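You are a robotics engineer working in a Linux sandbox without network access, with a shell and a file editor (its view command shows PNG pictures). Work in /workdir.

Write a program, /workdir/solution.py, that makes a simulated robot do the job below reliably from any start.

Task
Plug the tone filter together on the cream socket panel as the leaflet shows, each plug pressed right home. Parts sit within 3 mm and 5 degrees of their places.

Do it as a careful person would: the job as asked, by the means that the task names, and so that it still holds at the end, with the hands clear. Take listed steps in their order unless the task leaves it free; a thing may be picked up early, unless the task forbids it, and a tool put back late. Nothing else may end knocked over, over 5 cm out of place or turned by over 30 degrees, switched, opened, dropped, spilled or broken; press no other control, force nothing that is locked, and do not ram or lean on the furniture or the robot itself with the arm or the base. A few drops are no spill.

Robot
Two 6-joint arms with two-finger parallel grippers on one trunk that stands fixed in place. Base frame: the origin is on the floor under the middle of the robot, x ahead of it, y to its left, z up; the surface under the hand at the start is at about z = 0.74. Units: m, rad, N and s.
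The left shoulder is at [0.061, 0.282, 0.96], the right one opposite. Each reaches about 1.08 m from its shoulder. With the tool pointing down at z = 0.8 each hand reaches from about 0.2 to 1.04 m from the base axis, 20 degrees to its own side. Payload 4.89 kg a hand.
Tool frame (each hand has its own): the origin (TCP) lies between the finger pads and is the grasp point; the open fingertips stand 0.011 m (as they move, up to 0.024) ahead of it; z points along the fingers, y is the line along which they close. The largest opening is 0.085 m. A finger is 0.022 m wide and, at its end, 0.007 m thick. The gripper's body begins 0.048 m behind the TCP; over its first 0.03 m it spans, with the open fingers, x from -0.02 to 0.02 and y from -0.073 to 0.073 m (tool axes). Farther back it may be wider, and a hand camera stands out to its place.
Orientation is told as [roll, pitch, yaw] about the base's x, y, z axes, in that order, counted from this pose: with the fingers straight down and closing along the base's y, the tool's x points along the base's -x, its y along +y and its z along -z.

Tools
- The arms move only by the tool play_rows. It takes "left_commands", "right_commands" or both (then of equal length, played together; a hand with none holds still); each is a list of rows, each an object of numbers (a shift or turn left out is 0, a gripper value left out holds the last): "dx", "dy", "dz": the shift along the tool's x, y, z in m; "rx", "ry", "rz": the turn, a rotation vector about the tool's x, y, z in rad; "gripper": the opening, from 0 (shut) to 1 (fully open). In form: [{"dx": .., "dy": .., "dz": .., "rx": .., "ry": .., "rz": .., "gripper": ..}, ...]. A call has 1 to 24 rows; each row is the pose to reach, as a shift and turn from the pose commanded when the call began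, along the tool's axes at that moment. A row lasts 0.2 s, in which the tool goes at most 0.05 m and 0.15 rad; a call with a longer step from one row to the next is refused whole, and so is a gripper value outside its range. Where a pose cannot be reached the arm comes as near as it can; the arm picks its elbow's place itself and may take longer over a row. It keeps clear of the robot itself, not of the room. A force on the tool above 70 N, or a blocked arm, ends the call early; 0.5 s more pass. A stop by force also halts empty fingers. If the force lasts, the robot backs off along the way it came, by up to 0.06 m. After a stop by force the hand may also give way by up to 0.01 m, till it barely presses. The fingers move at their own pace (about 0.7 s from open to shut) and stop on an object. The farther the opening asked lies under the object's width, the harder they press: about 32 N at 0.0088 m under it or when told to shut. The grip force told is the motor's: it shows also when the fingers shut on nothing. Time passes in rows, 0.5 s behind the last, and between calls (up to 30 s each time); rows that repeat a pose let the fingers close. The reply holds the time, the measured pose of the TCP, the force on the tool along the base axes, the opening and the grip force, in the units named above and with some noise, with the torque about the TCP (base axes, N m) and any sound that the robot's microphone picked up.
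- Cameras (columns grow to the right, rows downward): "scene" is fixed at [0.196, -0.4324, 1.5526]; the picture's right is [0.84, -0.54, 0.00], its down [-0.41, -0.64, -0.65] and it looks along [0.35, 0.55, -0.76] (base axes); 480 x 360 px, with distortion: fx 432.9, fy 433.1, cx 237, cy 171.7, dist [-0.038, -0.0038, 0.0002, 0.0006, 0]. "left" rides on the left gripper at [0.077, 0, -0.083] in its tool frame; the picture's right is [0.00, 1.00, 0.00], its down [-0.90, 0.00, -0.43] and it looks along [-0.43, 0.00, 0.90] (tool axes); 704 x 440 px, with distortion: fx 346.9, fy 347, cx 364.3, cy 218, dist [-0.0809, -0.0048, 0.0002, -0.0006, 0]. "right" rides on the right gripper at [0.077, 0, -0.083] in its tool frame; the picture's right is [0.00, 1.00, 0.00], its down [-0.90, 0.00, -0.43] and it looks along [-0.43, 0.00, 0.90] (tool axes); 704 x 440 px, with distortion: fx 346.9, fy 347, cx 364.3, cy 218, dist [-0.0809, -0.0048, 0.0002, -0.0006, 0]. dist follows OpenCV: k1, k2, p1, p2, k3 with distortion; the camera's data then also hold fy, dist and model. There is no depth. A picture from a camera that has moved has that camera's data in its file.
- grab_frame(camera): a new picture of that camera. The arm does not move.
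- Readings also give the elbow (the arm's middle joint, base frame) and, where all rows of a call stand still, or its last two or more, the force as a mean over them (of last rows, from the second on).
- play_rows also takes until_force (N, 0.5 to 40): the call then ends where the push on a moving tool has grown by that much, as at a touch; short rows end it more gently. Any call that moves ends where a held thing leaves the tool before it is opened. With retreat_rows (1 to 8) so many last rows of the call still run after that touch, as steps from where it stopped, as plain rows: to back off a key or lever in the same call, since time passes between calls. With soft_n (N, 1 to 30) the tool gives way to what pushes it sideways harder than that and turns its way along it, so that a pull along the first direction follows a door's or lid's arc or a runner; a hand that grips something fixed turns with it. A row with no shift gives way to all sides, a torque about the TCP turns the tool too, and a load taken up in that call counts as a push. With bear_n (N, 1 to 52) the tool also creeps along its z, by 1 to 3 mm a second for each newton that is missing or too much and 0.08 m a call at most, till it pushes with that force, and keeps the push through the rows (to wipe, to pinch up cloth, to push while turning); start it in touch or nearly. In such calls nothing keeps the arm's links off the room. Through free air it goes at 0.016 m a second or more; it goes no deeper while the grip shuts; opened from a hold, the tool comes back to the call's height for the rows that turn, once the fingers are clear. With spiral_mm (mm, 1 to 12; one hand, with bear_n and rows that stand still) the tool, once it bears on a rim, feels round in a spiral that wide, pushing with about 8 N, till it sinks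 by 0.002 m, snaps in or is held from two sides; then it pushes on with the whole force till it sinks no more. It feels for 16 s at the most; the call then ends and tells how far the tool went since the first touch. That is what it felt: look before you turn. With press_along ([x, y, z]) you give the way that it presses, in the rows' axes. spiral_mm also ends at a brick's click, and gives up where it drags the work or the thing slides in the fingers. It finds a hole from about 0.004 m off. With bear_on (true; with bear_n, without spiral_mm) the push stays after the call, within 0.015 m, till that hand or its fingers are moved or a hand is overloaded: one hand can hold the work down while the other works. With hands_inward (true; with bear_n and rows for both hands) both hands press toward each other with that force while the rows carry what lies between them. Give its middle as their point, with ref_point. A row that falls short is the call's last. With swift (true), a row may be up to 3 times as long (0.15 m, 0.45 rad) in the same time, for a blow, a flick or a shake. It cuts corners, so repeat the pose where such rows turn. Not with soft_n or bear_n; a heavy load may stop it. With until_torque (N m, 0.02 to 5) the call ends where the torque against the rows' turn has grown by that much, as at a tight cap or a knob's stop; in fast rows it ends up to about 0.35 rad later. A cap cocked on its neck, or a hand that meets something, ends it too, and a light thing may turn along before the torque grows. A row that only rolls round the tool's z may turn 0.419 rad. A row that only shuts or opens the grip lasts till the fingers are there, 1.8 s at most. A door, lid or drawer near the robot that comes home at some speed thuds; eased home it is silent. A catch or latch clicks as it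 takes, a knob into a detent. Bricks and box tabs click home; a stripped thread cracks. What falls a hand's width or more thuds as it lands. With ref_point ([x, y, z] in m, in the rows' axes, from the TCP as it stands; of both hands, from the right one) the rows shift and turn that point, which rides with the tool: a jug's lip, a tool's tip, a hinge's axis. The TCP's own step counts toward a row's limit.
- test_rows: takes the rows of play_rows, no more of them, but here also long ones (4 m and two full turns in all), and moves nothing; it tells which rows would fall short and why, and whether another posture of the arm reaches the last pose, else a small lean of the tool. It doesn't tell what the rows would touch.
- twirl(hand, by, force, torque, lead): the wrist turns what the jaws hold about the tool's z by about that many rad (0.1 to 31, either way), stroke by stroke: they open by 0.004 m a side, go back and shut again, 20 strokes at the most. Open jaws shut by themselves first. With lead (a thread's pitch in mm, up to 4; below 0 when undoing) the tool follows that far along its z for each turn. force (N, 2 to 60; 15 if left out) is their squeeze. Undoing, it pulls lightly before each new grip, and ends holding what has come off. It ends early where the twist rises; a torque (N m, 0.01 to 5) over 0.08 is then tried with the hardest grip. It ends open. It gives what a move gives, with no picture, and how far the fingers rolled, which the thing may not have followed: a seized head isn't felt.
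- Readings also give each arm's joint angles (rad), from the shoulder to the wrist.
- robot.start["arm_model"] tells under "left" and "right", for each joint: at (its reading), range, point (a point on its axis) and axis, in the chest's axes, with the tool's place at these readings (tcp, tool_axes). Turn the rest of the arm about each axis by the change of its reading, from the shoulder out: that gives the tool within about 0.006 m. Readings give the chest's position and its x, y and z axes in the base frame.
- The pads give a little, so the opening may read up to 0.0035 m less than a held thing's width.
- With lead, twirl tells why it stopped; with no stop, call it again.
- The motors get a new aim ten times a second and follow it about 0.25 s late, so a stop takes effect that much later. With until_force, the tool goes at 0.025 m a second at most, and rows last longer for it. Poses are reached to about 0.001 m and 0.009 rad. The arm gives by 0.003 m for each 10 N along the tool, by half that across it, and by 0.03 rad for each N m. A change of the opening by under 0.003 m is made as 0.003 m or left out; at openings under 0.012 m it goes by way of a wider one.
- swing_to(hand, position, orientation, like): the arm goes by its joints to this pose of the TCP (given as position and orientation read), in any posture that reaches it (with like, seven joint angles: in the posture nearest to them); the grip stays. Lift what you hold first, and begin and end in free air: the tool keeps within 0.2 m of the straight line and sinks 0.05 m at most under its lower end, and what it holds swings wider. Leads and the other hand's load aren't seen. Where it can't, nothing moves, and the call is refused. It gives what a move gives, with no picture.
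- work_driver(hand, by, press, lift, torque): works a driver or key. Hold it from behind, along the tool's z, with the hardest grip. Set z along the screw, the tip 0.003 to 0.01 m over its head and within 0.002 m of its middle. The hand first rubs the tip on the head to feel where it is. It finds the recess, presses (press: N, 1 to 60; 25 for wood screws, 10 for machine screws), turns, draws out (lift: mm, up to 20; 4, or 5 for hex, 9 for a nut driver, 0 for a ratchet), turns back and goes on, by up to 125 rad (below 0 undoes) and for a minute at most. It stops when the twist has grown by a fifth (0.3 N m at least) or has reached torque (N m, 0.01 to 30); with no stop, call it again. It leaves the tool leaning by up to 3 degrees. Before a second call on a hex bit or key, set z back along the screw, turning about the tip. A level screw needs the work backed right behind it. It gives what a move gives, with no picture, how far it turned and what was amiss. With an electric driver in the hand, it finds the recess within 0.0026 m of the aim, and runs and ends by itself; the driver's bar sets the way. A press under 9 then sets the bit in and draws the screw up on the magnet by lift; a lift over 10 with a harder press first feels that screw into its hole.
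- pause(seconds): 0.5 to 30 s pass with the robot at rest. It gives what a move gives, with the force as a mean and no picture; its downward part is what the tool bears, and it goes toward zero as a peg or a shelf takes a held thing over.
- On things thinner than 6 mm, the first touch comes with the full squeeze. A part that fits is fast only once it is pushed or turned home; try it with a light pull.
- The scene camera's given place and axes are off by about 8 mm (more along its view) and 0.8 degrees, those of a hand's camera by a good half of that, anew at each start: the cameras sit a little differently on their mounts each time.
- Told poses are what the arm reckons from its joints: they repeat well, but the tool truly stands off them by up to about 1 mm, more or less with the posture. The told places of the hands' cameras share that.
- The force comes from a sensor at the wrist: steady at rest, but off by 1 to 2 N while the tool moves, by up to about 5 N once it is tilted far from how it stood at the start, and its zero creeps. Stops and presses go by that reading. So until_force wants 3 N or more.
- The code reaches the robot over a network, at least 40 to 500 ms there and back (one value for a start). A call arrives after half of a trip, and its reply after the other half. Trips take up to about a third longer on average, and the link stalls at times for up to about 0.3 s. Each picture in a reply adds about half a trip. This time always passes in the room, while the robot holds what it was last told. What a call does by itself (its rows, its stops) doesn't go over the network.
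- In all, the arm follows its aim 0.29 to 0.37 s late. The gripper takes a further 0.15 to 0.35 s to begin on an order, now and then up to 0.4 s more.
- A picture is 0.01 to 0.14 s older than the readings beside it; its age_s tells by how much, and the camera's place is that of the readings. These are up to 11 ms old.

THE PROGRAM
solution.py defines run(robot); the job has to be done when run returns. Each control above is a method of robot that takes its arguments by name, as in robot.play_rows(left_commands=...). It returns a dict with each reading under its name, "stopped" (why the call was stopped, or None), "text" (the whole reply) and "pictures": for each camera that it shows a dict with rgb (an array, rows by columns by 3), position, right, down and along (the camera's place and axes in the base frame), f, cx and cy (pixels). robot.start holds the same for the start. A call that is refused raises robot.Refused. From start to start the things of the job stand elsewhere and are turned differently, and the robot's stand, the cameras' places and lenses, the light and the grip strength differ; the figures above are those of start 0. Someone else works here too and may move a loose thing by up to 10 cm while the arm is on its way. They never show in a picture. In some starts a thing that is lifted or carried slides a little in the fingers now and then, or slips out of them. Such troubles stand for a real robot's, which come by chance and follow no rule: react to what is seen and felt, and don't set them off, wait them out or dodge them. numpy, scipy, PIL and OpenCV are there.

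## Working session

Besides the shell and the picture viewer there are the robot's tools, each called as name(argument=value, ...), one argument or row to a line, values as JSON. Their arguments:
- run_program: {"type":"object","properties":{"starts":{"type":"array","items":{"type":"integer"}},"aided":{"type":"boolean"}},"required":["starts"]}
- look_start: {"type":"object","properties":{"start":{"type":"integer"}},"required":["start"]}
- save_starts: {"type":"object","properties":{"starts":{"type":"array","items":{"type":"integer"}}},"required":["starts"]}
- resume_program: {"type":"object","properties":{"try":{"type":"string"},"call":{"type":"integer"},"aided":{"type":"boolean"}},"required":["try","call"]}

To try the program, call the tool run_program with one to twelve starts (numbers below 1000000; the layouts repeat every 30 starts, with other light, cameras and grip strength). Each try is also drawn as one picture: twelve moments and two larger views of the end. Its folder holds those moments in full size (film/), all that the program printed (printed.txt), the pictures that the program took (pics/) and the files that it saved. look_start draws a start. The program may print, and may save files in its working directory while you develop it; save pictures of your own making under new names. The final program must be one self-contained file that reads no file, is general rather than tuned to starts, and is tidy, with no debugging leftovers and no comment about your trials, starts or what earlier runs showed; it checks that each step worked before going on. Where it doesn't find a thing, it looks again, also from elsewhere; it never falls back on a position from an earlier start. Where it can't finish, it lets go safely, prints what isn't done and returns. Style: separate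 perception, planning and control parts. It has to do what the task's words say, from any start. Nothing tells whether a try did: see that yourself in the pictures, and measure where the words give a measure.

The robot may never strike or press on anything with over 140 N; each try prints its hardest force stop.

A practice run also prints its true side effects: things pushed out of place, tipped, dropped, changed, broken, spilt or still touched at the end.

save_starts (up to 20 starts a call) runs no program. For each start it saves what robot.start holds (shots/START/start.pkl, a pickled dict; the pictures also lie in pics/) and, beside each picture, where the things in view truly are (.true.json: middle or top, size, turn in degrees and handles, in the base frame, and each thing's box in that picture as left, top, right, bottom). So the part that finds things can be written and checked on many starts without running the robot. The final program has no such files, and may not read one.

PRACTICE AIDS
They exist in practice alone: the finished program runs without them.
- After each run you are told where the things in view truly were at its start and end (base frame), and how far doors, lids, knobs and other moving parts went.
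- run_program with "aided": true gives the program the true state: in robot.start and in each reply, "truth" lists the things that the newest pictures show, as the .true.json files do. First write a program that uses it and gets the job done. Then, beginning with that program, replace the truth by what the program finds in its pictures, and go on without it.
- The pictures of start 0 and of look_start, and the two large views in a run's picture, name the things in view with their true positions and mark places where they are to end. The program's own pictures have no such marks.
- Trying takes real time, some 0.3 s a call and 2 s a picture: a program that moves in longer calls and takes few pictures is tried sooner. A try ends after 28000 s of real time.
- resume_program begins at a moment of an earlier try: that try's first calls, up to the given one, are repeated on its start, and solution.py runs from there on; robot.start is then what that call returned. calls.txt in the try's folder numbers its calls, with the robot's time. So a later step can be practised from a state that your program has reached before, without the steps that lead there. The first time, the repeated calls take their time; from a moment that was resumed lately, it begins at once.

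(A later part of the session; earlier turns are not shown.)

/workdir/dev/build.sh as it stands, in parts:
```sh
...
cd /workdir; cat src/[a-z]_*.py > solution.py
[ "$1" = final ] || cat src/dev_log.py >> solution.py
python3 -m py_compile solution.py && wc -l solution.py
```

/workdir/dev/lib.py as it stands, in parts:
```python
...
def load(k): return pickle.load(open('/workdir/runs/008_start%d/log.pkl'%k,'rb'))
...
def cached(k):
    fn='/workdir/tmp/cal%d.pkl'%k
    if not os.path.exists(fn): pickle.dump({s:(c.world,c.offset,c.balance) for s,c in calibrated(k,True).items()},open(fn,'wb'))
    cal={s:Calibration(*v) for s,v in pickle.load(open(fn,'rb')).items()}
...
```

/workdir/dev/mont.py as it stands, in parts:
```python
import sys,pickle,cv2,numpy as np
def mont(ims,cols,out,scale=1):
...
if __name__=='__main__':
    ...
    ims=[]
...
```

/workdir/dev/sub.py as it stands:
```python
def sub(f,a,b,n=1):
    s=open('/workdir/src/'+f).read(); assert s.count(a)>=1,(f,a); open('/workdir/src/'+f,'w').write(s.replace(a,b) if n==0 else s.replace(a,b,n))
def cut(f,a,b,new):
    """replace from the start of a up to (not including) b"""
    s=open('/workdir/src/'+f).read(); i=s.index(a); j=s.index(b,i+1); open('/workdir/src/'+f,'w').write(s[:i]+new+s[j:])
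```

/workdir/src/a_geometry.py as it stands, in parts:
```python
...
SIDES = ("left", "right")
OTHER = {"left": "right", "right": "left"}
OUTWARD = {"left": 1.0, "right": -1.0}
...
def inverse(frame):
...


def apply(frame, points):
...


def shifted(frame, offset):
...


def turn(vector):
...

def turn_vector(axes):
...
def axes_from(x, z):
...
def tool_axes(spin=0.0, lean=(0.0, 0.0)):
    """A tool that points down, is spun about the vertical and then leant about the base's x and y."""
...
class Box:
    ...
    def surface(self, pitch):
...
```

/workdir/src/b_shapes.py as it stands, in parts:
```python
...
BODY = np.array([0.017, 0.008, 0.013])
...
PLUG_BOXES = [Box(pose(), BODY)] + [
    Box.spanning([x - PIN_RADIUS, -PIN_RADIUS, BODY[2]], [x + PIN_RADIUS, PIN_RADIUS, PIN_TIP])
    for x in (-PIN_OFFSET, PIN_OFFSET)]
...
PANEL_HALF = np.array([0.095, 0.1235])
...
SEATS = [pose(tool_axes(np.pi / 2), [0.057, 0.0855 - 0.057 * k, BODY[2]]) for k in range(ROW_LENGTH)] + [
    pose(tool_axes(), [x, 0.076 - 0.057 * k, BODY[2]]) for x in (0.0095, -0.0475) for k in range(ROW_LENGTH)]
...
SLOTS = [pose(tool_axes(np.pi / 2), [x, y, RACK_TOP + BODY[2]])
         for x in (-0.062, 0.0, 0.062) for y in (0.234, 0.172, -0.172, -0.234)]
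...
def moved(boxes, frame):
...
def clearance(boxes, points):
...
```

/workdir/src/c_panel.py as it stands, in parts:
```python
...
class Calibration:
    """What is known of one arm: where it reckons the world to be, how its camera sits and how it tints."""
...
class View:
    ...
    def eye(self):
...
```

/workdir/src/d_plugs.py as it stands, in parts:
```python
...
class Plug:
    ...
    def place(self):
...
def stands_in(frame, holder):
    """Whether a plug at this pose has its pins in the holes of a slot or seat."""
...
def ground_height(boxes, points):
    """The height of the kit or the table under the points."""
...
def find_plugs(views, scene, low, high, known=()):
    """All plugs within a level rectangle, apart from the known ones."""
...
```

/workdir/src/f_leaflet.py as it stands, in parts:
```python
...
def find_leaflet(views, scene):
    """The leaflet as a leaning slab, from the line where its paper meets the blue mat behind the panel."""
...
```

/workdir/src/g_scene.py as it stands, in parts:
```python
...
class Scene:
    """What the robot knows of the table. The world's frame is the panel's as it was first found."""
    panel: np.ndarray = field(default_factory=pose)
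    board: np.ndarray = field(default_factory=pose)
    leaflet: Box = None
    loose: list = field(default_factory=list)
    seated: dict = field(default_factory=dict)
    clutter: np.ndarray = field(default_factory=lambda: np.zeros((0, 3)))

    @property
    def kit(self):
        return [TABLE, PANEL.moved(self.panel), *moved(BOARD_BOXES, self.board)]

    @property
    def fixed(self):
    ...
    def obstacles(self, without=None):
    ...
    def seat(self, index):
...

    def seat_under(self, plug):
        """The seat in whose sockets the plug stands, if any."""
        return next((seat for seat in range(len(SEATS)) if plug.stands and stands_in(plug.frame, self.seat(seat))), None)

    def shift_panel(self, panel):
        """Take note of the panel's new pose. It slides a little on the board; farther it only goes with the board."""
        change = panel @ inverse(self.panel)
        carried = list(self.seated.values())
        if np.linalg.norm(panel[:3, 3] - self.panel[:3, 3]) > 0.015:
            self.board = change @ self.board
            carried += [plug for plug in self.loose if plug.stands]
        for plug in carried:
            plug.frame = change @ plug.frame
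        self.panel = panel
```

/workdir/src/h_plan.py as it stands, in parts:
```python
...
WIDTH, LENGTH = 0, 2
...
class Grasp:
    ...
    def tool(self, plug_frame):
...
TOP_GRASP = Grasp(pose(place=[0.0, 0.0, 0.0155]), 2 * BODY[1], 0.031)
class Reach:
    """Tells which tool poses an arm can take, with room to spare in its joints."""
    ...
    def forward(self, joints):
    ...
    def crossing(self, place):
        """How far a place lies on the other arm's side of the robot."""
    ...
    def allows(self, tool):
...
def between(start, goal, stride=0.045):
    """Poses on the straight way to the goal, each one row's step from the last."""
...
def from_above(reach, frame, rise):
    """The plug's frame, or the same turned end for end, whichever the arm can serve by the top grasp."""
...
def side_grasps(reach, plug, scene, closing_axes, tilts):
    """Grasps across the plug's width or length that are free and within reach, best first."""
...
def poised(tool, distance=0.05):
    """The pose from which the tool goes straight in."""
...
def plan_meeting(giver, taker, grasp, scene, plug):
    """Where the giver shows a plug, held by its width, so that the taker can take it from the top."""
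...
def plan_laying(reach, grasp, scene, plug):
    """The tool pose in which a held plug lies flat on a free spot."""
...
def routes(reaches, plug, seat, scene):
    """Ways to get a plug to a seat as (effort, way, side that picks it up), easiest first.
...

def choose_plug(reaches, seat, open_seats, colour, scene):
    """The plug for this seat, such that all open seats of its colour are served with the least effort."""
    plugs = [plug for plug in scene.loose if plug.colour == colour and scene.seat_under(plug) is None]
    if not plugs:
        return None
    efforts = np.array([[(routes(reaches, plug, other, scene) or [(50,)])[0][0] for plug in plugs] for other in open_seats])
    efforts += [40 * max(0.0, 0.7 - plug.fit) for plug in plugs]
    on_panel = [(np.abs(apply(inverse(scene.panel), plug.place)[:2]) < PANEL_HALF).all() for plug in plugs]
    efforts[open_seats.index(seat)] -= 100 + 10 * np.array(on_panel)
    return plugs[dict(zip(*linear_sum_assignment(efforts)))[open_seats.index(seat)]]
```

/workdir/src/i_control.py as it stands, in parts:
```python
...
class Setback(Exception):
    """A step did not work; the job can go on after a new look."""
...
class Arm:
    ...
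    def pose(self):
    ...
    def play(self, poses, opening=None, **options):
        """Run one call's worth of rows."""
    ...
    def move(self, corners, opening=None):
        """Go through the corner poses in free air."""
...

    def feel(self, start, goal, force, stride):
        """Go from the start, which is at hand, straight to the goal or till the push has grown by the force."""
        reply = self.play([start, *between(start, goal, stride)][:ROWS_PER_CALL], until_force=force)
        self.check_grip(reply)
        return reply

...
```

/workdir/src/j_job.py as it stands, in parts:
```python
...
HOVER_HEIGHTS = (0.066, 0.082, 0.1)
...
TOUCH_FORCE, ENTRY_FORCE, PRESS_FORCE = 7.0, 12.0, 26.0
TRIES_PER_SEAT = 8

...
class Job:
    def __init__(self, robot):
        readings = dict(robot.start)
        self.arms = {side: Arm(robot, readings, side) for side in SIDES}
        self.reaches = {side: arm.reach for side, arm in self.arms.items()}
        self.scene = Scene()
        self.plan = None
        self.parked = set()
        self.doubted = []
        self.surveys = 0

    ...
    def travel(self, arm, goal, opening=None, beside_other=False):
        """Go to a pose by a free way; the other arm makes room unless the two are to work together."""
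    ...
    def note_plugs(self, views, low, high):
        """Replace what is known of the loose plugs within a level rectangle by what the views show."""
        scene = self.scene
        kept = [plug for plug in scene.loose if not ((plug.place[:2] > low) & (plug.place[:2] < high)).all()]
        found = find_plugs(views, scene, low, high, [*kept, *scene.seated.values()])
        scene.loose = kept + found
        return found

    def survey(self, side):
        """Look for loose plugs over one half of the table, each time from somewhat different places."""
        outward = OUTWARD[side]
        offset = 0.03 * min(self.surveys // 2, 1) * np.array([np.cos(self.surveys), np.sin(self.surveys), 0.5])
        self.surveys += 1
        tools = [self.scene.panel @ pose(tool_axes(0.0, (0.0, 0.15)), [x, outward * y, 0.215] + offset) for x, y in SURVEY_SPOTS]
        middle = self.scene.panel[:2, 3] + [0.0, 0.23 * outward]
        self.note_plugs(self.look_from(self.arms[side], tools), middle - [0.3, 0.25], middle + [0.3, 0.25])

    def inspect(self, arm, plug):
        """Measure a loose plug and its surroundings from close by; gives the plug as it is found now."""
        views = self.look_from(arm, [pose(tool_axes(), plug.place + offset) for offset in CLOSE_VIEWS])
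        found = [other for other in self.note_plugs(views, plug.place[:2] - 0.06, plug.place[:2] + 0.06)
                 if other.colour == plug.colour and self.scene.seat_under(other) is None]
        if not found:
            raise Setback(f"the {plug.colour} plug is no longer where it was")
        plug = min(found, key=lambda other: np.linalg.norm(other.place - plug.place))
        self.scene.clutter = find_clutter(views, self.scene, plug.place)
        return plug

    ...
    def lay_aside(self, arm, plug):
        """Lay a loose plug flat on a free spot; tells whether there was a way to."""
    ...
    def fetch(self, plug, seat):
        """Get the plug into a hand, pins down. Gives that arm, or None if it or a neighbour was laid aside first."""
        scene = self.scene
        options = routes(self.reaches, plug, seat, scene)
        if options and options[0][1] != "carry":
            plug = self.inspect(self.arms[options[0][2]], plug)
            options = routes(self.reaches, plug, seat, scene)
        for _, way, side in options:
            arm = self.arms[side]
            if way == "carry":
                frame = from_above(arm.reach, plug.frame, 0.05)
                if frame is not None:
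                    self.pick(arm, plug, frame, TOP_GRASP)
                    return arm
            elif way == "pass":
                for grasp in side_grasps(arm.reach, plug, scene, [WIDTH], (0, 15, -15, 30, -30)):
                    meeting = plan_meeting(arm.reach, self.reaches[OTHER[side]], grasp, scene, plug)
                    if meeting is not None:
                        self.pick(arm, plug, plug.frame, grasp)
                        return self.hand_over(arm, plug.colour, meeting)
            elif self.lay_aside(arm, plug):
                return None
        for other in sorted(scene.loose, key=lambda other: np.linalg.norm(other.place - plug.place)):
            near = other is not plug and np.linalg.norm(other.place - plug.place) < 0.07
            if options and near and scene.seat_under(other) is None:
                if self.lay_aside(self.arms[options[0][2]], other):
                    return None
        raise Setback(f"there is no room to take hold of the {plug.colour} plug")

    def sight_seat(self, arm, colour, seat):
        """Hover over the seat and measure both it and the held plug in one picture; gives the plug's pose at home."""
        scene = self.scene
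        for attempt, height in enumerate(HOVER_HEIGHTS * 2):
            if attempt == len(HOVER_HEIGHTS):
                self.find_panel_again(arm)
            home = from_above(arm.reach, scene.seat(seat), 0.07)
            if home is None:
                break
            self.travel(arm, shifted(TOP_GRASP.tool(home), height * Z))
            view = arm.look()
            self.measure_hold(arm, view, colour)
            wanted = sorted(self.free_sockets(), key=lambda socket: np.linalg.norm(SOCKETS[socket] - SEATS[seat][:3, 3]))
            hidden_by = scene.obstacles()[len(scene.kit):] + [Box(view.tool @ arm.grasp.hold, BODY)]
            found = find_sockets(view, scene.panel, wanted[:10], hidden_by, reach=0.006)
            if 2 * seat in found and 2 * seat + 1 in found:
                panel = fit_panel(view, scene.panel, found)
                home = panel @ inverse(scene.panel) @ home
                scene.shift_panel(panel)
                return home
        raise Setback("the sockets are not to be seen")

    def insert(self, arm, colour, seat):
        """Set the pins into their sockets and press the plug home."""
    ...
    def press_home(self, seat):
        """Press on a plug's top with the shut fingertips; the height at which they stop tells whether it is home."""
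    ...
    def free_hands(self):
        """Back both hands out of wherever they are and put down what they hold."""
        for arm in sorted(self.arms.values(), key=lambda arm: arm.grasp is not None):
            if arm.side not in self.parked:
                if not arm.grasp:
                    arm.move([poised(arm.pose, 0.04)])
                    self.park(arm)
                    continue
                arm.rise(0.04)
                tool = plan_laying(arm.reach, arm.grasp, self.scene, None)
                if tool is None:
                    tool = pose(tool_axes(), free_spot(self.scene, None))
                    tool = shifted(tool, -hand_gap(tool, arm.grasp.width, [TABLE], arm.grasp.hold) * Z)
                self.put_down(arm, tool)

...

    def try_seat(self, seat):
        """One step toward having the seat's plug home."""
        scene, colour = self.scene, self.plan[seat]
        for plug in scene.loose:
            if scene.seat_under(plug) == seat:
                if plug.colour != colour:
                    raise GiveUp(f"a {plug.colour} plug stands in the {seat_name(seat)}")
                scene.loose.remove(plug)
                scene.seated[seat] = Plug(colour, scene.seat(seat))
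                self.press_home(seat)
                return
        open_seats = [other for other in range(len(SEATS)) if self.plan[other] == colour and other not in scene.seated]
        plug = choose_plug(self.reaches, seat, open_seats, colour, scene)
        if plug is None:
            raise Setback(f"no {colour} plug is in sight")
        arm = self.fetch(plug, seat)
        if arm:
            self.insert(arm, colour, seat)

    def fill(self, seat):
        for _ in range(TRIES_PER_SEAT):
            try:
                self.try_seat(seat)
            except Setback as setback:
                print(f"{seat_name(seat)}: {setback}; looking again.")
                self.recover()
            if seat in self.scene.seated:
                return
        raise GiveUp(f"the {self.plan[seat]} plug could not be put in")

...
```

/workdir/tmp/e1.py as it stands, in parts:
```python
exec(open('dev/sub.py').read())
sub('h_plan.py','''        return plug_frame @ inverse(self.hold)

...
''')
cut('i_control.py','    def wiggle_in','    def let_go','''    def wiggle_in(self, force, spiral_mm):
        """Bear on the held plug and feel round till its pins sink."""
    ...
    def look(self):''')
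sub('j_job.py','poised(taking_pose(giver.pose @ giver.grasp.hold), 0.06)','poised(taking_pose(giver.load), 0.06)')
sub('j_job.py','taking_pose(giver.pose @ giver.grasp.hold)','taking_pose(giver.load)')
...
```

```bash
cd /workdir; sed -n '/== seat 5/,$p' runs/012_start26/trace.txt | grep -v -E "until_force.: 7" | sed -E 's/(red|blue|black|green) \[[^;]*(;|$)//g' | cut -c1-260 | head -42; for r in 16 19 1 17 27; do echo "--- $r"; grep -B3 -A3 '!!' runs/012_start$r/trace.txt | grep -v panel | cut -c1-250; done; grep -hE 'leant|REFUSED|PRESS' runs/012*/trace.txt
```

```text
== seat 5 yellow #130
  #130 pick left yellow [62.0, 234.0, 0.0] z[0.0, 0.0, -1.0] f1.02 hold [0.0, 0.0, 15.5] pins [0.0, 0.0, 1.0] w [16.0, 31.0] m0.00 sl [-1.57, 0.0, -0.0]
  #137 hold left [-0.8, -0.0, 16.1] [0.0, 0.0, 1.0]
  #139 hold left [-1.1, -0.0, 16.3] [0.0, 0.0, 1.0]
  panel [0.6, -0.1] 0.02
   #140 t312 left {} F [-0.4, 0.2, 1.5] w 0.0 stopped in row 3 (left hand): the held thing left the tool; the commanded pose is now the measured one
  !! #140 insert: the plug slipped out of the left hand
  panel [0.3, -0.2] 0.1
  #152 found yellow [9.8, 18.8, 21.0] z[0.0, 0.0, -1.0] f0.99; yellow [-62.0, 172.0, 0.0] z[0.0, 0.0, -1.0] f0.94;  
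  #161 found  yellow [62.0, -172.0, 0.0] z[0.0, 0.0, -1.0] f0.88; 
  #161 pick left yellow [-62.0, 172.0, 0.0] z[0.0, 0.0, -1.0] f0.94 hold [0.0, 0.0, 15.5] pins [0.0, 0.0, 1.0] w [16.0, 31.0] m0.00 sl [-1.57, 0.0, -0.0]
  #169 hold left [0.8, 0.1, 16.1] [0.0, 0.0, 1.0]
  #171 hold left [0.0, 0.1, 16.7] [0.0, 0.0, 1.0]
  #173 hold left [-0.1, 0.2, 16.6] [0.0, 0.0, 1.0]
  panel [0.4, 0.0] 0.05
  #177 hold left [0.9, 0.3, 16.0] [0.0, 0.0, 1.0]
  #179 hold left [1.4, 0.1, 15.2] [0.0, 0.0, 1.0]
  #181 hold left [0.9, 0.3, 15.1] [0.0, 0.0, 1.0]
  !! #181 sight_seat: the sockets are not to be seen
   #184 t402 left {'until_force': 4.0} F [0.4, -0.1, 0.7] w 0.016 stopped in row 13 (left hand): touch
     at [208.6, -19.6, 26.8]
  panel [0.5, -0.4] 0.05
  #198 found yellow [10.0, 18.6, 20.3] z[0.0, 0.0, -1.0] f0.95;  
  #207 found  yellow [62.0, -172.0, 0.0] z[0.0, 0.0, -1.0] f0.90; 
  #207 pick right yellow [62.0, -172.0, 0.0] z[0.0, 0.0, -1.0] f0.90 hold [0.0, 0.0, 15.5] pins [0.0, 0.0, 1.0] w [16.0, 31.0] m0.00 sl [1.57, 0.0, -0.0]
  #214 hold right [0.4, -0.0, 15.6] [0.0, 0.0, 1.0]
  #216 hold right [0.4, 0.4, 15.2] [0.0, 0.0, 1.0]
  #218 hold right [-0.1, 0.4, 15.6] [0.0, 0.0, 1.0]
   #219 t472 right {} F [-1.2, -0.7, -0.6] w 0.0 heard: thud | stopped in row 6 (right hand): the held thing left the tool; the commanded pose is now the measured one
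  !! #219 sight_seat: the plug slipped out of the right hand
   #220 t474 right {} F [-0.6, -0.9, -0.5] w 0.0 right hand out of reach, approached as far as the arm can: row 1 (row 1: joint 3 at its end (1 is at the shoulder); short by 0.006 m and 0.0 rad)
   #221 t476 right {} F [-0.7, -0.9, -0.6] w 0.0 right hand out of reach, approached as far as the arm can: row 1 (row 1: joint 3 at its end (1 is at the shoulder); short by 0.004 m and 0.0 rad)
   #222 t477 right {} F [-0.8, -1.2, -0.7] w 0.0 right hand out of reach, approached as far as the arm can: row 1 (row 1: joint 3 at its end (1 is at the shoulder); short by 0.003 m and 0.0 rad)
   #223 t478 right {} F [-1.0, -0.9, -0.7] w 0.0 right hand out of reach, approached as far as the arm can: row 1 (row 1: joint 3 at its end (1 is at the shoulder); short by 0.004 m and 0.0 rad)
  panel [0.7, -0.1] -0.12
  #236 found yellow [10.2, 18.9, 20.5] z[0.0, 0.0, -1.0] f0.97;  
  #245 found  yellow [-85.4, -24.5, 13.1] z[-0.03, -0.09, 1.0] f0.78; 
  #252 found yellow [-85.2, -25.2, 13.4] z[-0.03, -0.01, 1.0] f0.74
  #252 pick left yellow [-85.2, -25.2, 13.4] z[-0.03, -0.01, 1.0] f0.74 hold [-2.0, 0.0, 19.0] pins [0.72, 0.0, -0.69] w [34.0, 50.0] m0.88 sl [1.31, -0.77, 0.17]
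   #259 t565 left {'until_force': 4.0} F [-0.9, 1.5, 0.3] w 0.034 stopped in row 11 (left hand): touch
  #267 found yellow [-201.4, -1.5, -29.9] z[-1.0, 0.02, -0.0] f0.78; yellow [-198.8, -45.6, -35.1] z[-0.12, 0.99, 0.05] f0.73
  #267 pick left yellow [-201.4, -1.5, -29.9] z[-1.0, 0.02, -0.0] f0.78 hold [-2.0, -0.0, 20.5] pins [1.0, -0.0, 0.0] w [34.0, 50.0] m1.05 sl [-0.02, -0.25, 0.0]
--- 16
  #48 found red [-160.0, -121.6, -33.8] z[0.52, 0.85, 0.1] f0.85
  #48 pick right red [-160.0, -121.6, -33.8] z[0.52, 0.85, 0.1] f0.85 hold [-2.0, -0.0, 19.0] pins [-0.99, 0.0, -0.1] w [34.0, 50.0] m1.12 sl [1.02, 0.0, 0.0]
   #51 t87 right {'until_force': 7.0} F [-0.1, 1.0, -0.3] w 0.0505 
  !! #54 pick: the right hand did not close on the plug
  #66 found red [-67.3, 290.3, -33.1] z[-0.98, 0.22, 0.02] f0.87; yellow [62.0, 234.0, 0.0] z[0.0, 0.0, -1.0] f1.00; yellow [-62.0, 172.0, 0.0] z[0.0, 0.0, -1.0] f0.89; green [138.5, 178.9, -34.3] z[0.85, 0.51, -0.09] f0.88; blue [9.0, 314.6, -33.0] 
  #75 found red [-182.1, -40.8, -33.0] z[0.53, 0.84, -0.1] f0.89; yellow [31.6, -300.6, -34.2] z[0.09, 0.98, 0.16] f0.85; yellow [62.0, -172.0, 0.0] z[0.0, 0.0, -1.0] f0.95; green [-62.0, -234.0, 0.0] z[0.0, 0.0, -1.0] f0.93; blue [0.0, -234.0, 0.0] 
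--- 19
  #180 found green [-199.9, -120.0, -34.2] z[0.01, -0.99, 0.15] f0.79
  #180 pick right green [-199.9, -120.0, -34.2] z[0.01, -0.99, 0.15] f0.79 hold [2.0, 0.0, 19.0] pins [-0.99, -0.0, -0.15] w [34.0, 50.0] m1.09 sl [-1.56, 0.0, -0.01]
   #183 t420 right {'until_force': 7.0} F [-0.3, 0.0, 1.0] w 0.0503 stopped in row 12 (right hand): touch
  !! #183 pick: the right hand met something on its way to the green plug
  #197 found red [-124.6, 235.4, -28.1] z[0.1, 0.99, 0.05] f0.87; yellow [-62.0, 172.0, 0.0] z[0.0, 0.0, -1.0] f0.95; green [-201.4, 120.1, -34.0] z[0.0, -0.99, -0.13] f0.89; blue [-199.3, -1.0, -36.5] z[0.02, -1.0, -0.05] f0.81; black [0.0, 172.0, 0
  #206 found yellow [62.0, -172.0, 0.0] z[0.0, 0.0, -1.0] f0.86; yellow [62.0, -234.0, 0.0] z[0.0, 0.0, -1.0] f0.92; green [-154.9, -140.9, -31.8] z[0.05, -0.98, -0.21] f0.85; blue [-200.2, 1.2, -33.8] z[0.06, -1.0, -0.01] f0.81
--
  #255 pick left blue [-199.6, 0.8, -33.5] z[-0.01, -0.99, -0.15] f0.82 hold [2.0, -0.0, 19.0] pins [0.99, -0.0, 0.15] w [34.0, 50.0] m1.11 sl [1.56, 0.0, 0.02]
   #258 t577 left {'until_force': 7.0} F [-0.4, 0.5, -0.2] w 0.0503 
   #261 t584 left {} F [0.1, 0.6, -0.4] w 0.0 stopped in row 13 (left hand): the held thing left the tool; the commanded pose is now the measured one
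  !! #261 hand_over: the plug slipped out of the left hand
  #275 found red [-124.3, 235.1, -27.4] z[0.06, 0.98, 0.17] f0.89; yellow [-62.0, 172.0, 0.0] z[0.0, 0.0, -1.0] f0.97; green [-201.4, 120.0, -34.4] z[-0.0, -1.0, 0.07] f0.89; black [0.0, 172.0, 0.0] z[0.0, 0.0, -1.0] f0.81
  #284 found yellow [62.0, -172.0, 0.0] z[0.0, 0.0, -1.0] f0.89; blue [-208.2, -51.3, -32.0] z[-0.63, -0.77, 0.15] f0.85
--- 1
  #147 found green [-28.5, -301.0, -33.5] z[-0.61, -0.78, 0.13] f0.82
  #147 pick right green [-28.5, -301.0, -33.5] z[-0.61, -0.78, 0.13] f0.82 hold [-2.0, 0.0, 19.0] pins [0.99, -0.0, -0.13] w [34.0, 50.0] m1.10 sl [0.9, 0.03, 0.03]
   #150 t294 right {'until_force': 7.0} F [-0.5, 0.6, -0.3] w 0.0504 
  !! #153 pick: the right hand did not close on the plug
  #165 found red [-122.5, 243.9, -31.7] z[0.91, -0.02, 0.41] f0.79; yellow [62.3, 234.0, 0.0] z[0.0, 0.0, -1.0] f0.93; yellow [-62.0, 172.0, 0.0] z[0.0, 0.0, -1.0] f0.92; green [145.3, 195.8, -32.6] z[-1.0, -0.03, -0.0] f0.83; blue [18.1, 286.1, -29.
  #174 found yellow [62.0, -234.0, 0.0] z[0.0, 0.0, -1.0] f0.96; green [24.2, -315.4, -32.0] z[-0.56, -0.82, 0.1] f0.85
--- 17
  #250 pick left red [-129.8, 265.6, -34.0] z[-0.46, -0.89, -0.04] f0.86 hold [-2.0, -0.0, 25.0] pins [1.0, 0.0, 0.04] w [34.0, 44.0] m0.56 sl [1.09, 0.0, 0.0]
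   #253 t501 left {'until_force': 7.0} F [-0.4, 0.4, 0.5] w 0.0448 
   #256 t507 left {} F [-1.5, -0.6, 1.1] w 0.0 stopped in row 15 (left hand): the held thing left the tool; the commanded pose is now the measured one
  !! #256 hand_over: the plug slipped out of the left hand
  #268 found red [-192.8, 129.4, -34.4] z[0.55, 0.82, 0.19] f0.87; green [62.0, 172.0, 0.0] z[0.0, 0.0, -1.0] f0.96
  #277 found 
--- 27
  #188 hold right [1.9, -0.3, 19.2] [0.0, 0.0, 1.0]
   #189 t366 right {} F [-0.5, -0.9, 3.1] w 0.0 stopped in row 3 (right hand): the held thing left the tool; the commanded pose is now the measured one
  !! #189 insert: the plug slipped out of the right hand
  #203 found red [-88.9, 316.0, -32.6] z[0.99, -0.09, -0.05] f0.87; yellow [-62.4, 172.0, 0.0] z[0.0, 0.0, -1.0] f0.88; green [127.3, 201.1, -33.8] z[-0.32, 0.94, 0.14] f0.85; black [0.0, 172.0, 0.0] z[0.0, 0.0, -1.0] f0.94
  #212 found yellow [62.0, -172.0, 0.0] z[0.0, 0.0, -1.0] f0.92; blue [9.5, -36.4, 23.1] z[0.0, 0.0, -1.0] f0.92
  PRESS_HOME ok
  PRESS_HOME ok
```

```bash
cd /workdir; cat > tmp/e2.py <<'E'
exec(open('dev/sub.py').read())
# scene
sub('g_scene.py','''    leaflet: Box = None
''','''    leaflet: Box = None
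    plan: list = None
''')
cut('g_scene.py','    def seat_under','    def shift_panel','''    def own_seat(self, plug):
        """The seat meant for its colour in whose sockets the plug stands, if any."""
        seats = (seat for seat, colour in enumerate(self.plan) if colour == plug.colour)
        return next((seat for seat in seats if plug.stands and stands_in(plug.frame, self.seat(seat))), None)

    def strays(self):
        """The loose plugs that are still to be fetched."""
        return [plug for plug in self.loose if self.own_seat(plug) is None]

    def on_panel(self, plug):
        return (np.abs(apply(inverse(self.panel), plug.place)[:2]) < PANEL_HALF + 0.005).all()

''')
cut('h_plan.py','def choose_plug','    if not plugs','''def choose_plug(reaches, seat, scene):
    """The plug for this seat, such that all open seats of its colour are served with the least effort."""
    open_seats = [other for other, colour in enumerate(scene.plan) if colour == scene.plan[seat] and other not in scene.seated]
    plugs = [plug for plug in scene.strays() if plug.colour == scene.plan[seat]]
''')
cut('h_plan.py','    on_panel = [','    return plugs[dict','''    efforts[open_seats.index(seat)] -= [100 + 10 * scene.on_panel(plug) for plug in plugs]
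''')
# control
sub('i_control.py','''    def feel(self''','''    def back_off(self, distance):
        """Draw the tool straight back, as far as the arm can."""
        self.play(between(self.pose, poised(self.pose, distance)))

    def feel(self''')
# job
sub('j_job.py','''        self.plan = None
''','')
sub('j_job.py','self.plan','self.scene.plan',0)
sub('j_job.py','TRIES_PER_SEAT = 8','TRIES_PER_SEAT = 12')
sub('j_job.py','found = find_plugs(views, scene, low, high, [*kept','found = find_plugs(views, scene, low - 0.02, high + 0.02, [*kept')
sub('j_job.py','middle - [0.3, 0.25], middle + [0.3, 0.25])','middle - [0.29, 0.23], middle + [0.29, 0.23])')
sub('j_job.py','plug.place[:2] - 0.06, plug.place[:2] + 0.06)','plug.place[:2] - 0.045, plug.place[:2] + 0.045)')
sub('j_job.py','self.scene.seat_under(other) is None]','self.scene.own_seat(other) is None]')
cut('j_job.py','''        for other in sorted(scene.loose, key''','    def sight_seat','''        for other in sorted(scene.strays(), key=lambda other: np.linalg.norm(other.place - plug.place)):
            near = other is not plug and np.linalg.norm(other.place - plug.place) < 0.07
            if options and near and self.lay_aside(self.arms[options[0][2]], other):
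                return None
        raise Setback(f"there is no room to take hold of the {plug.colour} plug")

    def clear_away(self, plug):
        """Take a plug that lies in the way off the panel."""
        arms = sorted(self.arms.values(), key=lambda arm: arm.reach.crossing(plug.place))
        plug = self.inspect(arms[0], plug)
        if not any(self.lay_aside(arm, plug) for arm in arms):
            raise Setback(f"there is no room to take hold of the {plug.colour} plug")

''')
cut('j_job.py','        for attempt, height in','            self.travel(arm, shifted(TOP_GRASP.tool(home), height','''        for height in HOVER_HEIGHTS:
            home = from_above(arm.reach, scene.seat(seat), max(height, 0.07))
            if home is None:
                break
''')
sub('j_job.py','''                    arm.move([poised(arm.pose, 0.04)])
''','''                    arm.back_off(0.04)
''')
cut('j_job.py','    def try_seat','    def fill','''    def try_seat(self, seat):
        """One step toward having the seat's plug home."""
        scene, colour = self.scene, self.scene.plan[seat]
        for plug in scene.loose:
            if scene.own_seat(plug) == seat:
                scene.loose.remove(plug)
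                scene.seated[seat] = Plug(colour, scene.seat(seat))
                self.press_home(seat)
                return
        plug = choose_plug(self.reaches, seat, scene)
        if plug is None:
            raise Setback(f"no {colour} plug is in sight")
        for other in scene.strays():
            if other is not plug and scene.on_panel(other) and np.linalg.norm(other.place - scene.seat(seat)[:3, 3]) < 0.07:
                self.clear_away(other)
                return
        arm = self.fetch(plug, seat)
        if arm:
            self.insert(arm, colour, seat)

''')
sub('dev_log.py','s.plan','s.scene.plan',0)
E
python3 tmp/e2.py; grep -n 'seat_under' src/*.py tmp/t12.py; dev/build.sh; cat tmp/t12.py
```

```text
1719 solution.py
exec(open('dev/lib.py').read())
st=pickle.load(open('shots/0/start.pkl','rb'))
for k in RUNS:
    V,cal=cached(k); sc=Scene(); R={s:Reach(s,st,cal[s]) for s in SIDES}
    sc.leaflet=find_leaflet([v for tag,s,v,r in V if tag in('cal','foot')],sc)
    for s in SIDES: sc.loose+=find_plugs([v for tag,sd,v,r in V if tag=='survey' and sd==s],sc,(-0.25,min(0,0.45*OUTWARD[s])),(0.25,max(0,0.45*OUTWARD[s])))
    print(k,'seats',[''.join(s[0] for s in SIDES if from_above(R[s],f,0.07) is not None) for f in SEATS])
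    for tg in sorted({tag for tag,*_ in V if tag.startswith('close')}):
        vs=[v for tag,sd,v,r in V if tag==tg]; s=[sd for tag,sd,v,r in V if tag==tg][0]
        c=apply(inverse(cal[s].world),[float(x) for x in tg.split()[2:]]+[0.75])
        p=find_plugs(vs,sc,c[:2]-0.025,c[:2]+0.025)[0]; sc.loose=[q for q in sc.loose if np.linalg.norm(q.place-p.place)>0.015]+[p]
        sc.clutter=find_clutter(vs,sc,p.place); t=time.time(); out='NONE'
        for g in side_grasps(R[s],p,sc,[WIDTH],(0,15,-15,30,-30)) if abs(p.frame[2,1])>0.6 else []:
            if plan_meeting(R[s],R[OTHER[s]],g,sc,p) is not None: out='pass'; break
        else:
            for g in side_grasps(R[s],p,sc,[WIDTH,LENGTH],(0,22,-22,45,-45)):
                if plan_laying(R[s],g,sc,p) is not None: out='lay'; break
        print('  ',tg,len(sc.clutter),out,*([(g.hold[:3,3]*1000).round(1),g.hold[:3,2].round(2),g.width,round(g.opening,3),round(g.merit,2),np.hstack(spin_and_lean(g.tool(p.frame)[:3,:3])).round(2)] if out!='NONE' else []),round(time.time()-t,1))
```

```bash
cd /workdir; cat > tmp/t20.py <<'E'
exec(open('dev/lib.py').read())
st=pickle.load(open('shots/0/start.pkl','rb'))
PLAN='red blue black yellow green yellow blue yellow yellow black red green'.split()
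V,cal=cached(2); sc=Scene(); LEAF=find_leaflet([v for tag,s,v,r in V if tag in('cal','foot')],sc)
rng=np.random.default_rng(int(sys.argv[1])); t0=time.time()
def plan(R,sc,p,seat):
    for _,way,s in routes(R,p,seat,sc):
        if way=='pass':
            for g in side_grasps(R[s],p,sc,[WIDTH],(0,15,-15,30,-30)):
                if plan_meeting(R[s],R[OTHER[s]],g,sc,p) is not None: return 'pass',g.merit
        elif way=='lay':
            for g in side_grasps(R[s],p,sc,[WIDTH,LENGTH],(0,22,-22,45,-45)):
                if plan_laying(R[s],g,sc,p) is not None: return 'lay',g.merit
    return 'NONE',0
while time.time()-t0<float(sys.argv[2]):
    c=[rng.choice([0.585,0.635,0.685,0.735]),rng.choice([-0.105,-0.055,-0.005,0.045]),0.783]
    R={s:Reach(s,st,Calibration(pose(place=c))) for s in SIDES}
    sc=Scene(leaflet=LEAF,plan=PLAN); n=rng.integers(12)
    sc.seated={k:Plug(PLAN[k],SEATS[k]) for k in range(n)}
    sc.loose=[Plug('red',f) for f in SLOTS if rng.random()<0.75*(1-n/12)]
    kind=rng.choice(4,p=[0.6,0.2,0.2,0]); axes=[axes_from(X,Y),axes_from(Z,X),np.eye(3)][kind]
    zone=rng.random()
    for _ in range(200):
        xy=rng.uniform([-0.1,-0.26],[0.1,0.26]) if zone<0.6 else rng.uniform([-0.2,-0.37],[0.17,0.37])
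        f=pose(turn(rng.uniform(0,7)*Z)@axes,[*xy,0]); g=ground_height(sc.kit,np.array([[*xy,0.]]))[0]
        f[2,3]=g+np.abs(axes[2])@BODY
        pts=np.vstack([b.surface(0.004) for b in moved(PLUG_BOXES,f)])
        if clearance(sc.obstacles(),pts).min()>-0.0001: break
    else: continue
    p=Plug(PLAN[n],f); sc.loose.append(p); t=time.time()
    r,m=plan(R,sc,p,n)
    print(r,['flat','side','updown'][kind],'ground %d'%round(g*1000),(xy*1000).round(),'yaw %d'%np.degrees(np.arctan2(*f[[1,0],2 if kind<2 else 0])),'n',n,'c',c[:2],'m%.2f'%m,'t%.1f'%(time.time()-t),flush=True)
E
(OMP_NUM_THREADS=1 python3 tmp/t20.py 1 400 > tmp/o1.txt &  OMP_NUM_THREADS=1 python3 tmp/t20.py 2 400 > tmp/o2.txt; wait); cat tmp/o1.txt tmp/o2.txt | awk '{print $2,$4,$1}' | sort | uniq -c; grep -h NONE tmp/o?.txt | sed 's/np.float64//g' | head -40
```

```text
      1 flat -13 NONE
      1 flat -13 lay
     42 flat -13 pass
      2 flat -43 NONE
      2 flat -43 lay
     26 flat -43 pass
      4 flat 0 lay
     54 flat 0 pass
      2 side -13 NONE
     11 side -13 lay
      3 side -43 NONE
     12 side -43 lay
     19 side 0 lay
      1 updown -13 NONE
     17 updown -13 lay
      5 updown -43 NONE
      7 updown -43 lay
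      2 updown 0 NONE
     20 updown 0 lay
NONE updown ground -43 [142. 122.] yaw 64 n 5 c [(0.735), (-0.105)] m0.00 t3.1
NONE updown ground -43 [ 123. -169.] yaw -93 n 5 c [(0.685), (0.045)] m0.00 t2.5
NONE side ground -13 [ -39. -241.] yaw 18 n 1 c [(0.685), (-0.055)] m0.00 t1.4
NONE flat ground -43 [163.  85.] yaw 174 n 2 c [(0.735), (-0.105)] m0.00 t0.0
NONE flat ground -43 [-189. -332.] yaw -86 n 2 c [(0.585), (-0.005)] m0.00 t0.0
NONE updown ground -43 [152. -87.] yaw -175 n 8 c [(0.635), (-0.055)] m0.00 t10.6
NONE side ground -13 [  39. -215.] yaw -171 n 3 c [(0.635), (-0.005)] m0.00 t4.1
NONE flat ground -13 [-36. 145.] yaw 65 n 3 c [(0.685), (-0.055)] m0.00 t32.3
NONE side ground -43 [-122. -288.] yaw 7 n 10 c [(0.685), (0.045)] m0.00 t1.5
NONE updown ground 0 [-27.  97.] yaw 155 n 11 c [(0.585), (-0.005)] m0.00 t19.1
NONE side ground -43 [140. 253.] yaw -31 n 6 c [(0.585), (-0.005)] m0.00 t1.4
NONE side ground -43 [  40. -367.] yaw 25 n 7 c [(0.685), (0.045)] m0.00 t0.3
NONE updown ground -13 [-18. 207.] yaw 145 n 4 c [(0.635), (-0.105)] m0.00 t6.0
NONE updown ground 0 [86. 57.] yaw -30 n 4 c [(0.585), (0.045)] m0.00 t6.8
NONE updown ground -43 [149.  14.] yaw 75 n 11 c [(0.585), (-0.105)] m0.00 t8.6
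NONE updown ground -43 [165.  30.] yaw 139 n 7 c [(0.635), (-0.055)] m0.00 t9.2
```

```bash
cd /workdir; cat > tmp/t21.py <<'E'
exec(open('dev/lib.py').read())
st=pickle.load(open('shots/0/start.pkl','rb'))
c=np.array([0.585,-0.105,0.783])
R={s:Reach(s,st,Calibration(pose(place=c))) for s in SIDES}
for x in np.arange(0.98,0.28,-0.04):
    row=''
    for y in np.arange(0.48,-0.6,-0.04):
        p=np.array([x,y,0.765])-c
        ok=[any(R[s].allows(pose(tool_axes(sp),p)) for sp in (0,)) for s in SIDES]
        ok2=[any(R[s].allows(pose(tool_axes(0,l),p)) for l in ((0,-0.5),(0.5*OUTWARD[s],0),(0,0.5),(-0.5*OUTWARD[s],0))) for s in SIDES]
        row+=' '+('B' if all(ok) else 'L' if ok[0] else 'R' if ok[1] else '+' if any(ok2) else '.')
    print('%.2f'%x,row)
print('y from 0.48 to -0.56')
E
python3 tmp/t21.py; grep -n "WALL\|wall" src/*.py | head; grep -h "leant" runs/009_start3/trace.txt | head -3 | cut -c1-200
```

```text
0.98  + + + + + + + + + + + + . + + + + + + + + + + + + + .
0.94  L L L L L L L L + + + + + + + + + R R R R R R R R R +
0.90  L L L L L L L L L L L + + + R R R R R R R R R R R R +
0.86  L L L L L L L L L L L L B R R R R R R R R R R R R R +
0.82  L L L L L L L L L L B B B B B R R R R R R R R R R R R
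0.78  L L L L L L L L L B B B B B B B R R R R R R R R R R R
0.74  L L L L L L L L B B B B B B B B B R R R R R R R R R R
0.70  L L L L L L L B B B B B B B B B B B R R R R R R R R R
0.66  L L L L L L L B B B B B B B B B B B R R R R R R R R R
0.62  L L L L L L L B B B B B B B B B B B R R R R R R R R R
0.58  L L L L L L L B B B B B B B B B B B R R R R R R R R R
0.54  L L L L L L L B B B B B B B B B B B R R R R R R R R R
0.50  L L L L L L L B B B B B B B B B B B R R R R R R R R R
0.46  L L L L L L L B B B B B B B B B B B R R R R R R R R R
0.42  L L L L L L L B B B B B B B B B B B R R R R R R R R R
0.38  + + + + + + L B B B B B B B B B B B R + + + + + + + +
0.34  + + + + + + + R B B B B B B B B B L + + + + + + + + +
0.30  + + + + + + + R R B B B B B B B L L + + + + + + + + +
y from 0.48 to -0.56
src/b_shapes.py:29:# Kept clear of: the wall on the right and, on the left, the next work place with its leaflet, chassis and block.
src/b_shapes.py:30:WALL = -0.65
src/b_shapes.py:32:    Box.spanning([-1.0, WALL - 0.1, TABLE_TOP], [1.0, WALL, 1.0]),
src/h_plan.py:65:                return apply(chest, pivots[3:])[:, 1].min() > WALL + JOINT_GIRTH
   #1 t3 right {} F [0.3, -0.1, -0.2] w 0.0852 the right forearm leant on something, up to 7 N
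   #4 t10 left {} F [-1.1, 0.1, -0.5] w 0.0852 the right forearm leant on something, up to 8 N
   #10 t20 left {} F [0.2, 1.2, -0.6] w 0.0852 the right forearm leant on something, up to 8 N
```

```bash
cd /workdir; cat > tmp/t22.py <<'E'
exec(open('dev/lib.py').read())
st=pickle.load(open('shots/0/start.pkl','rb'))
print(st['arm_model']['left']['range'], st['arm_model']['left']['at'])
c=np.array([0.585,-0.105,0.783])
R=Reach('left',st,Calibration(pose(place=c)))
def ik(R,tool):
    chest = inverse(R.calibration.world) @ R.chest
    goal, joints = inverse(chest) @ tool, R.rest
    for _ in range(60):
        frame, pivots, axes = R.forward(joints)
        error = np.append(goal[:3, 3] - frame[:3, 3], 0.3 * turn_vector(goal[:3, :3] @ frame[:3, :3].T))
        jacobian = np.hstack([np.cross(axes, frame[:3, 3] - pivots), 0.3 * axes]).T
        step = jacobian.T @ np.linalg.solve(jacobian @ jacobian.T + 1e-4 * np.eye(6), error)
        joints = np.clip(joints + step * min(1.0, 0.4 / np.abs(step).max()), R.low-[0,0,0,.3,0,0,0], R.high+[0,0,0,.3,0,0,0])
    return joints.round(2),np.linalg.norm(error).round(4)
for p in ([0.42,0.3,0.765],[0.38,0.3,0.765],[0.34,0.3,0.765],[0.3,0.3,0.765],[0.34,0.3,0.9],[0.42,0.3,1.0],[0.86,0,0.765],[0.9,0,0.765],[0.92,0,0.765]): print(p,*ik(R,pose(tool_axes(),p-c)))
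E
python3 tmp/t22.py
```

```text
[[-2.96706, 2.96706], [-1.65806, 1.95477], [0.0, 0.0], [0.03491, 2.86234], [-1.15192, 4.76475], [-2.96706, 2.96706], [-3.05433, 3.05433]] [-0.0089, 0.24504, 0.0, 1.62193, 1.86698, 1.57062, -0.00855]
[0.42, 0.3, 0.765] [-0.04  0.26  0.    2.5   2.76  1.57 -0.04] 0.0
[0.38, 0.3, 0.765] [-0.04  0.2   0.    2.6   2.8   1.57 -0.04] 0.0
[0.34, 0.3, 0.765] [-0.05  0.13  0.    2.71  2.84  1.57 -0.05] 0.0
[0.3, 0.3, 0.765] [-0.06  0.06  0.    2.81  2.87  1.57 -0.06] 0.0
[0.34, 0.3, 0.9] [-0.05 -0.37  0.    2.52  2.15  1.57 -0.05] 0.0
[0.42, 0.3, 1.0] [-0.04 -0.28  0.    2.18  1.9   1.57 -0.04] 0.0
[0.86, 0, 0.765] [0.33 1.29 0.   0.47 1.75 1.57 0.33] 0.0
[0.9, 0, 0.765] [0.32 1.66 0.   0.03 1.38 1.57 0.32] 0.0467
[0.92, 0, 0.765] [0.31 1.72 0.   0.03 1.27 1.57 0.31] 0.1416
```

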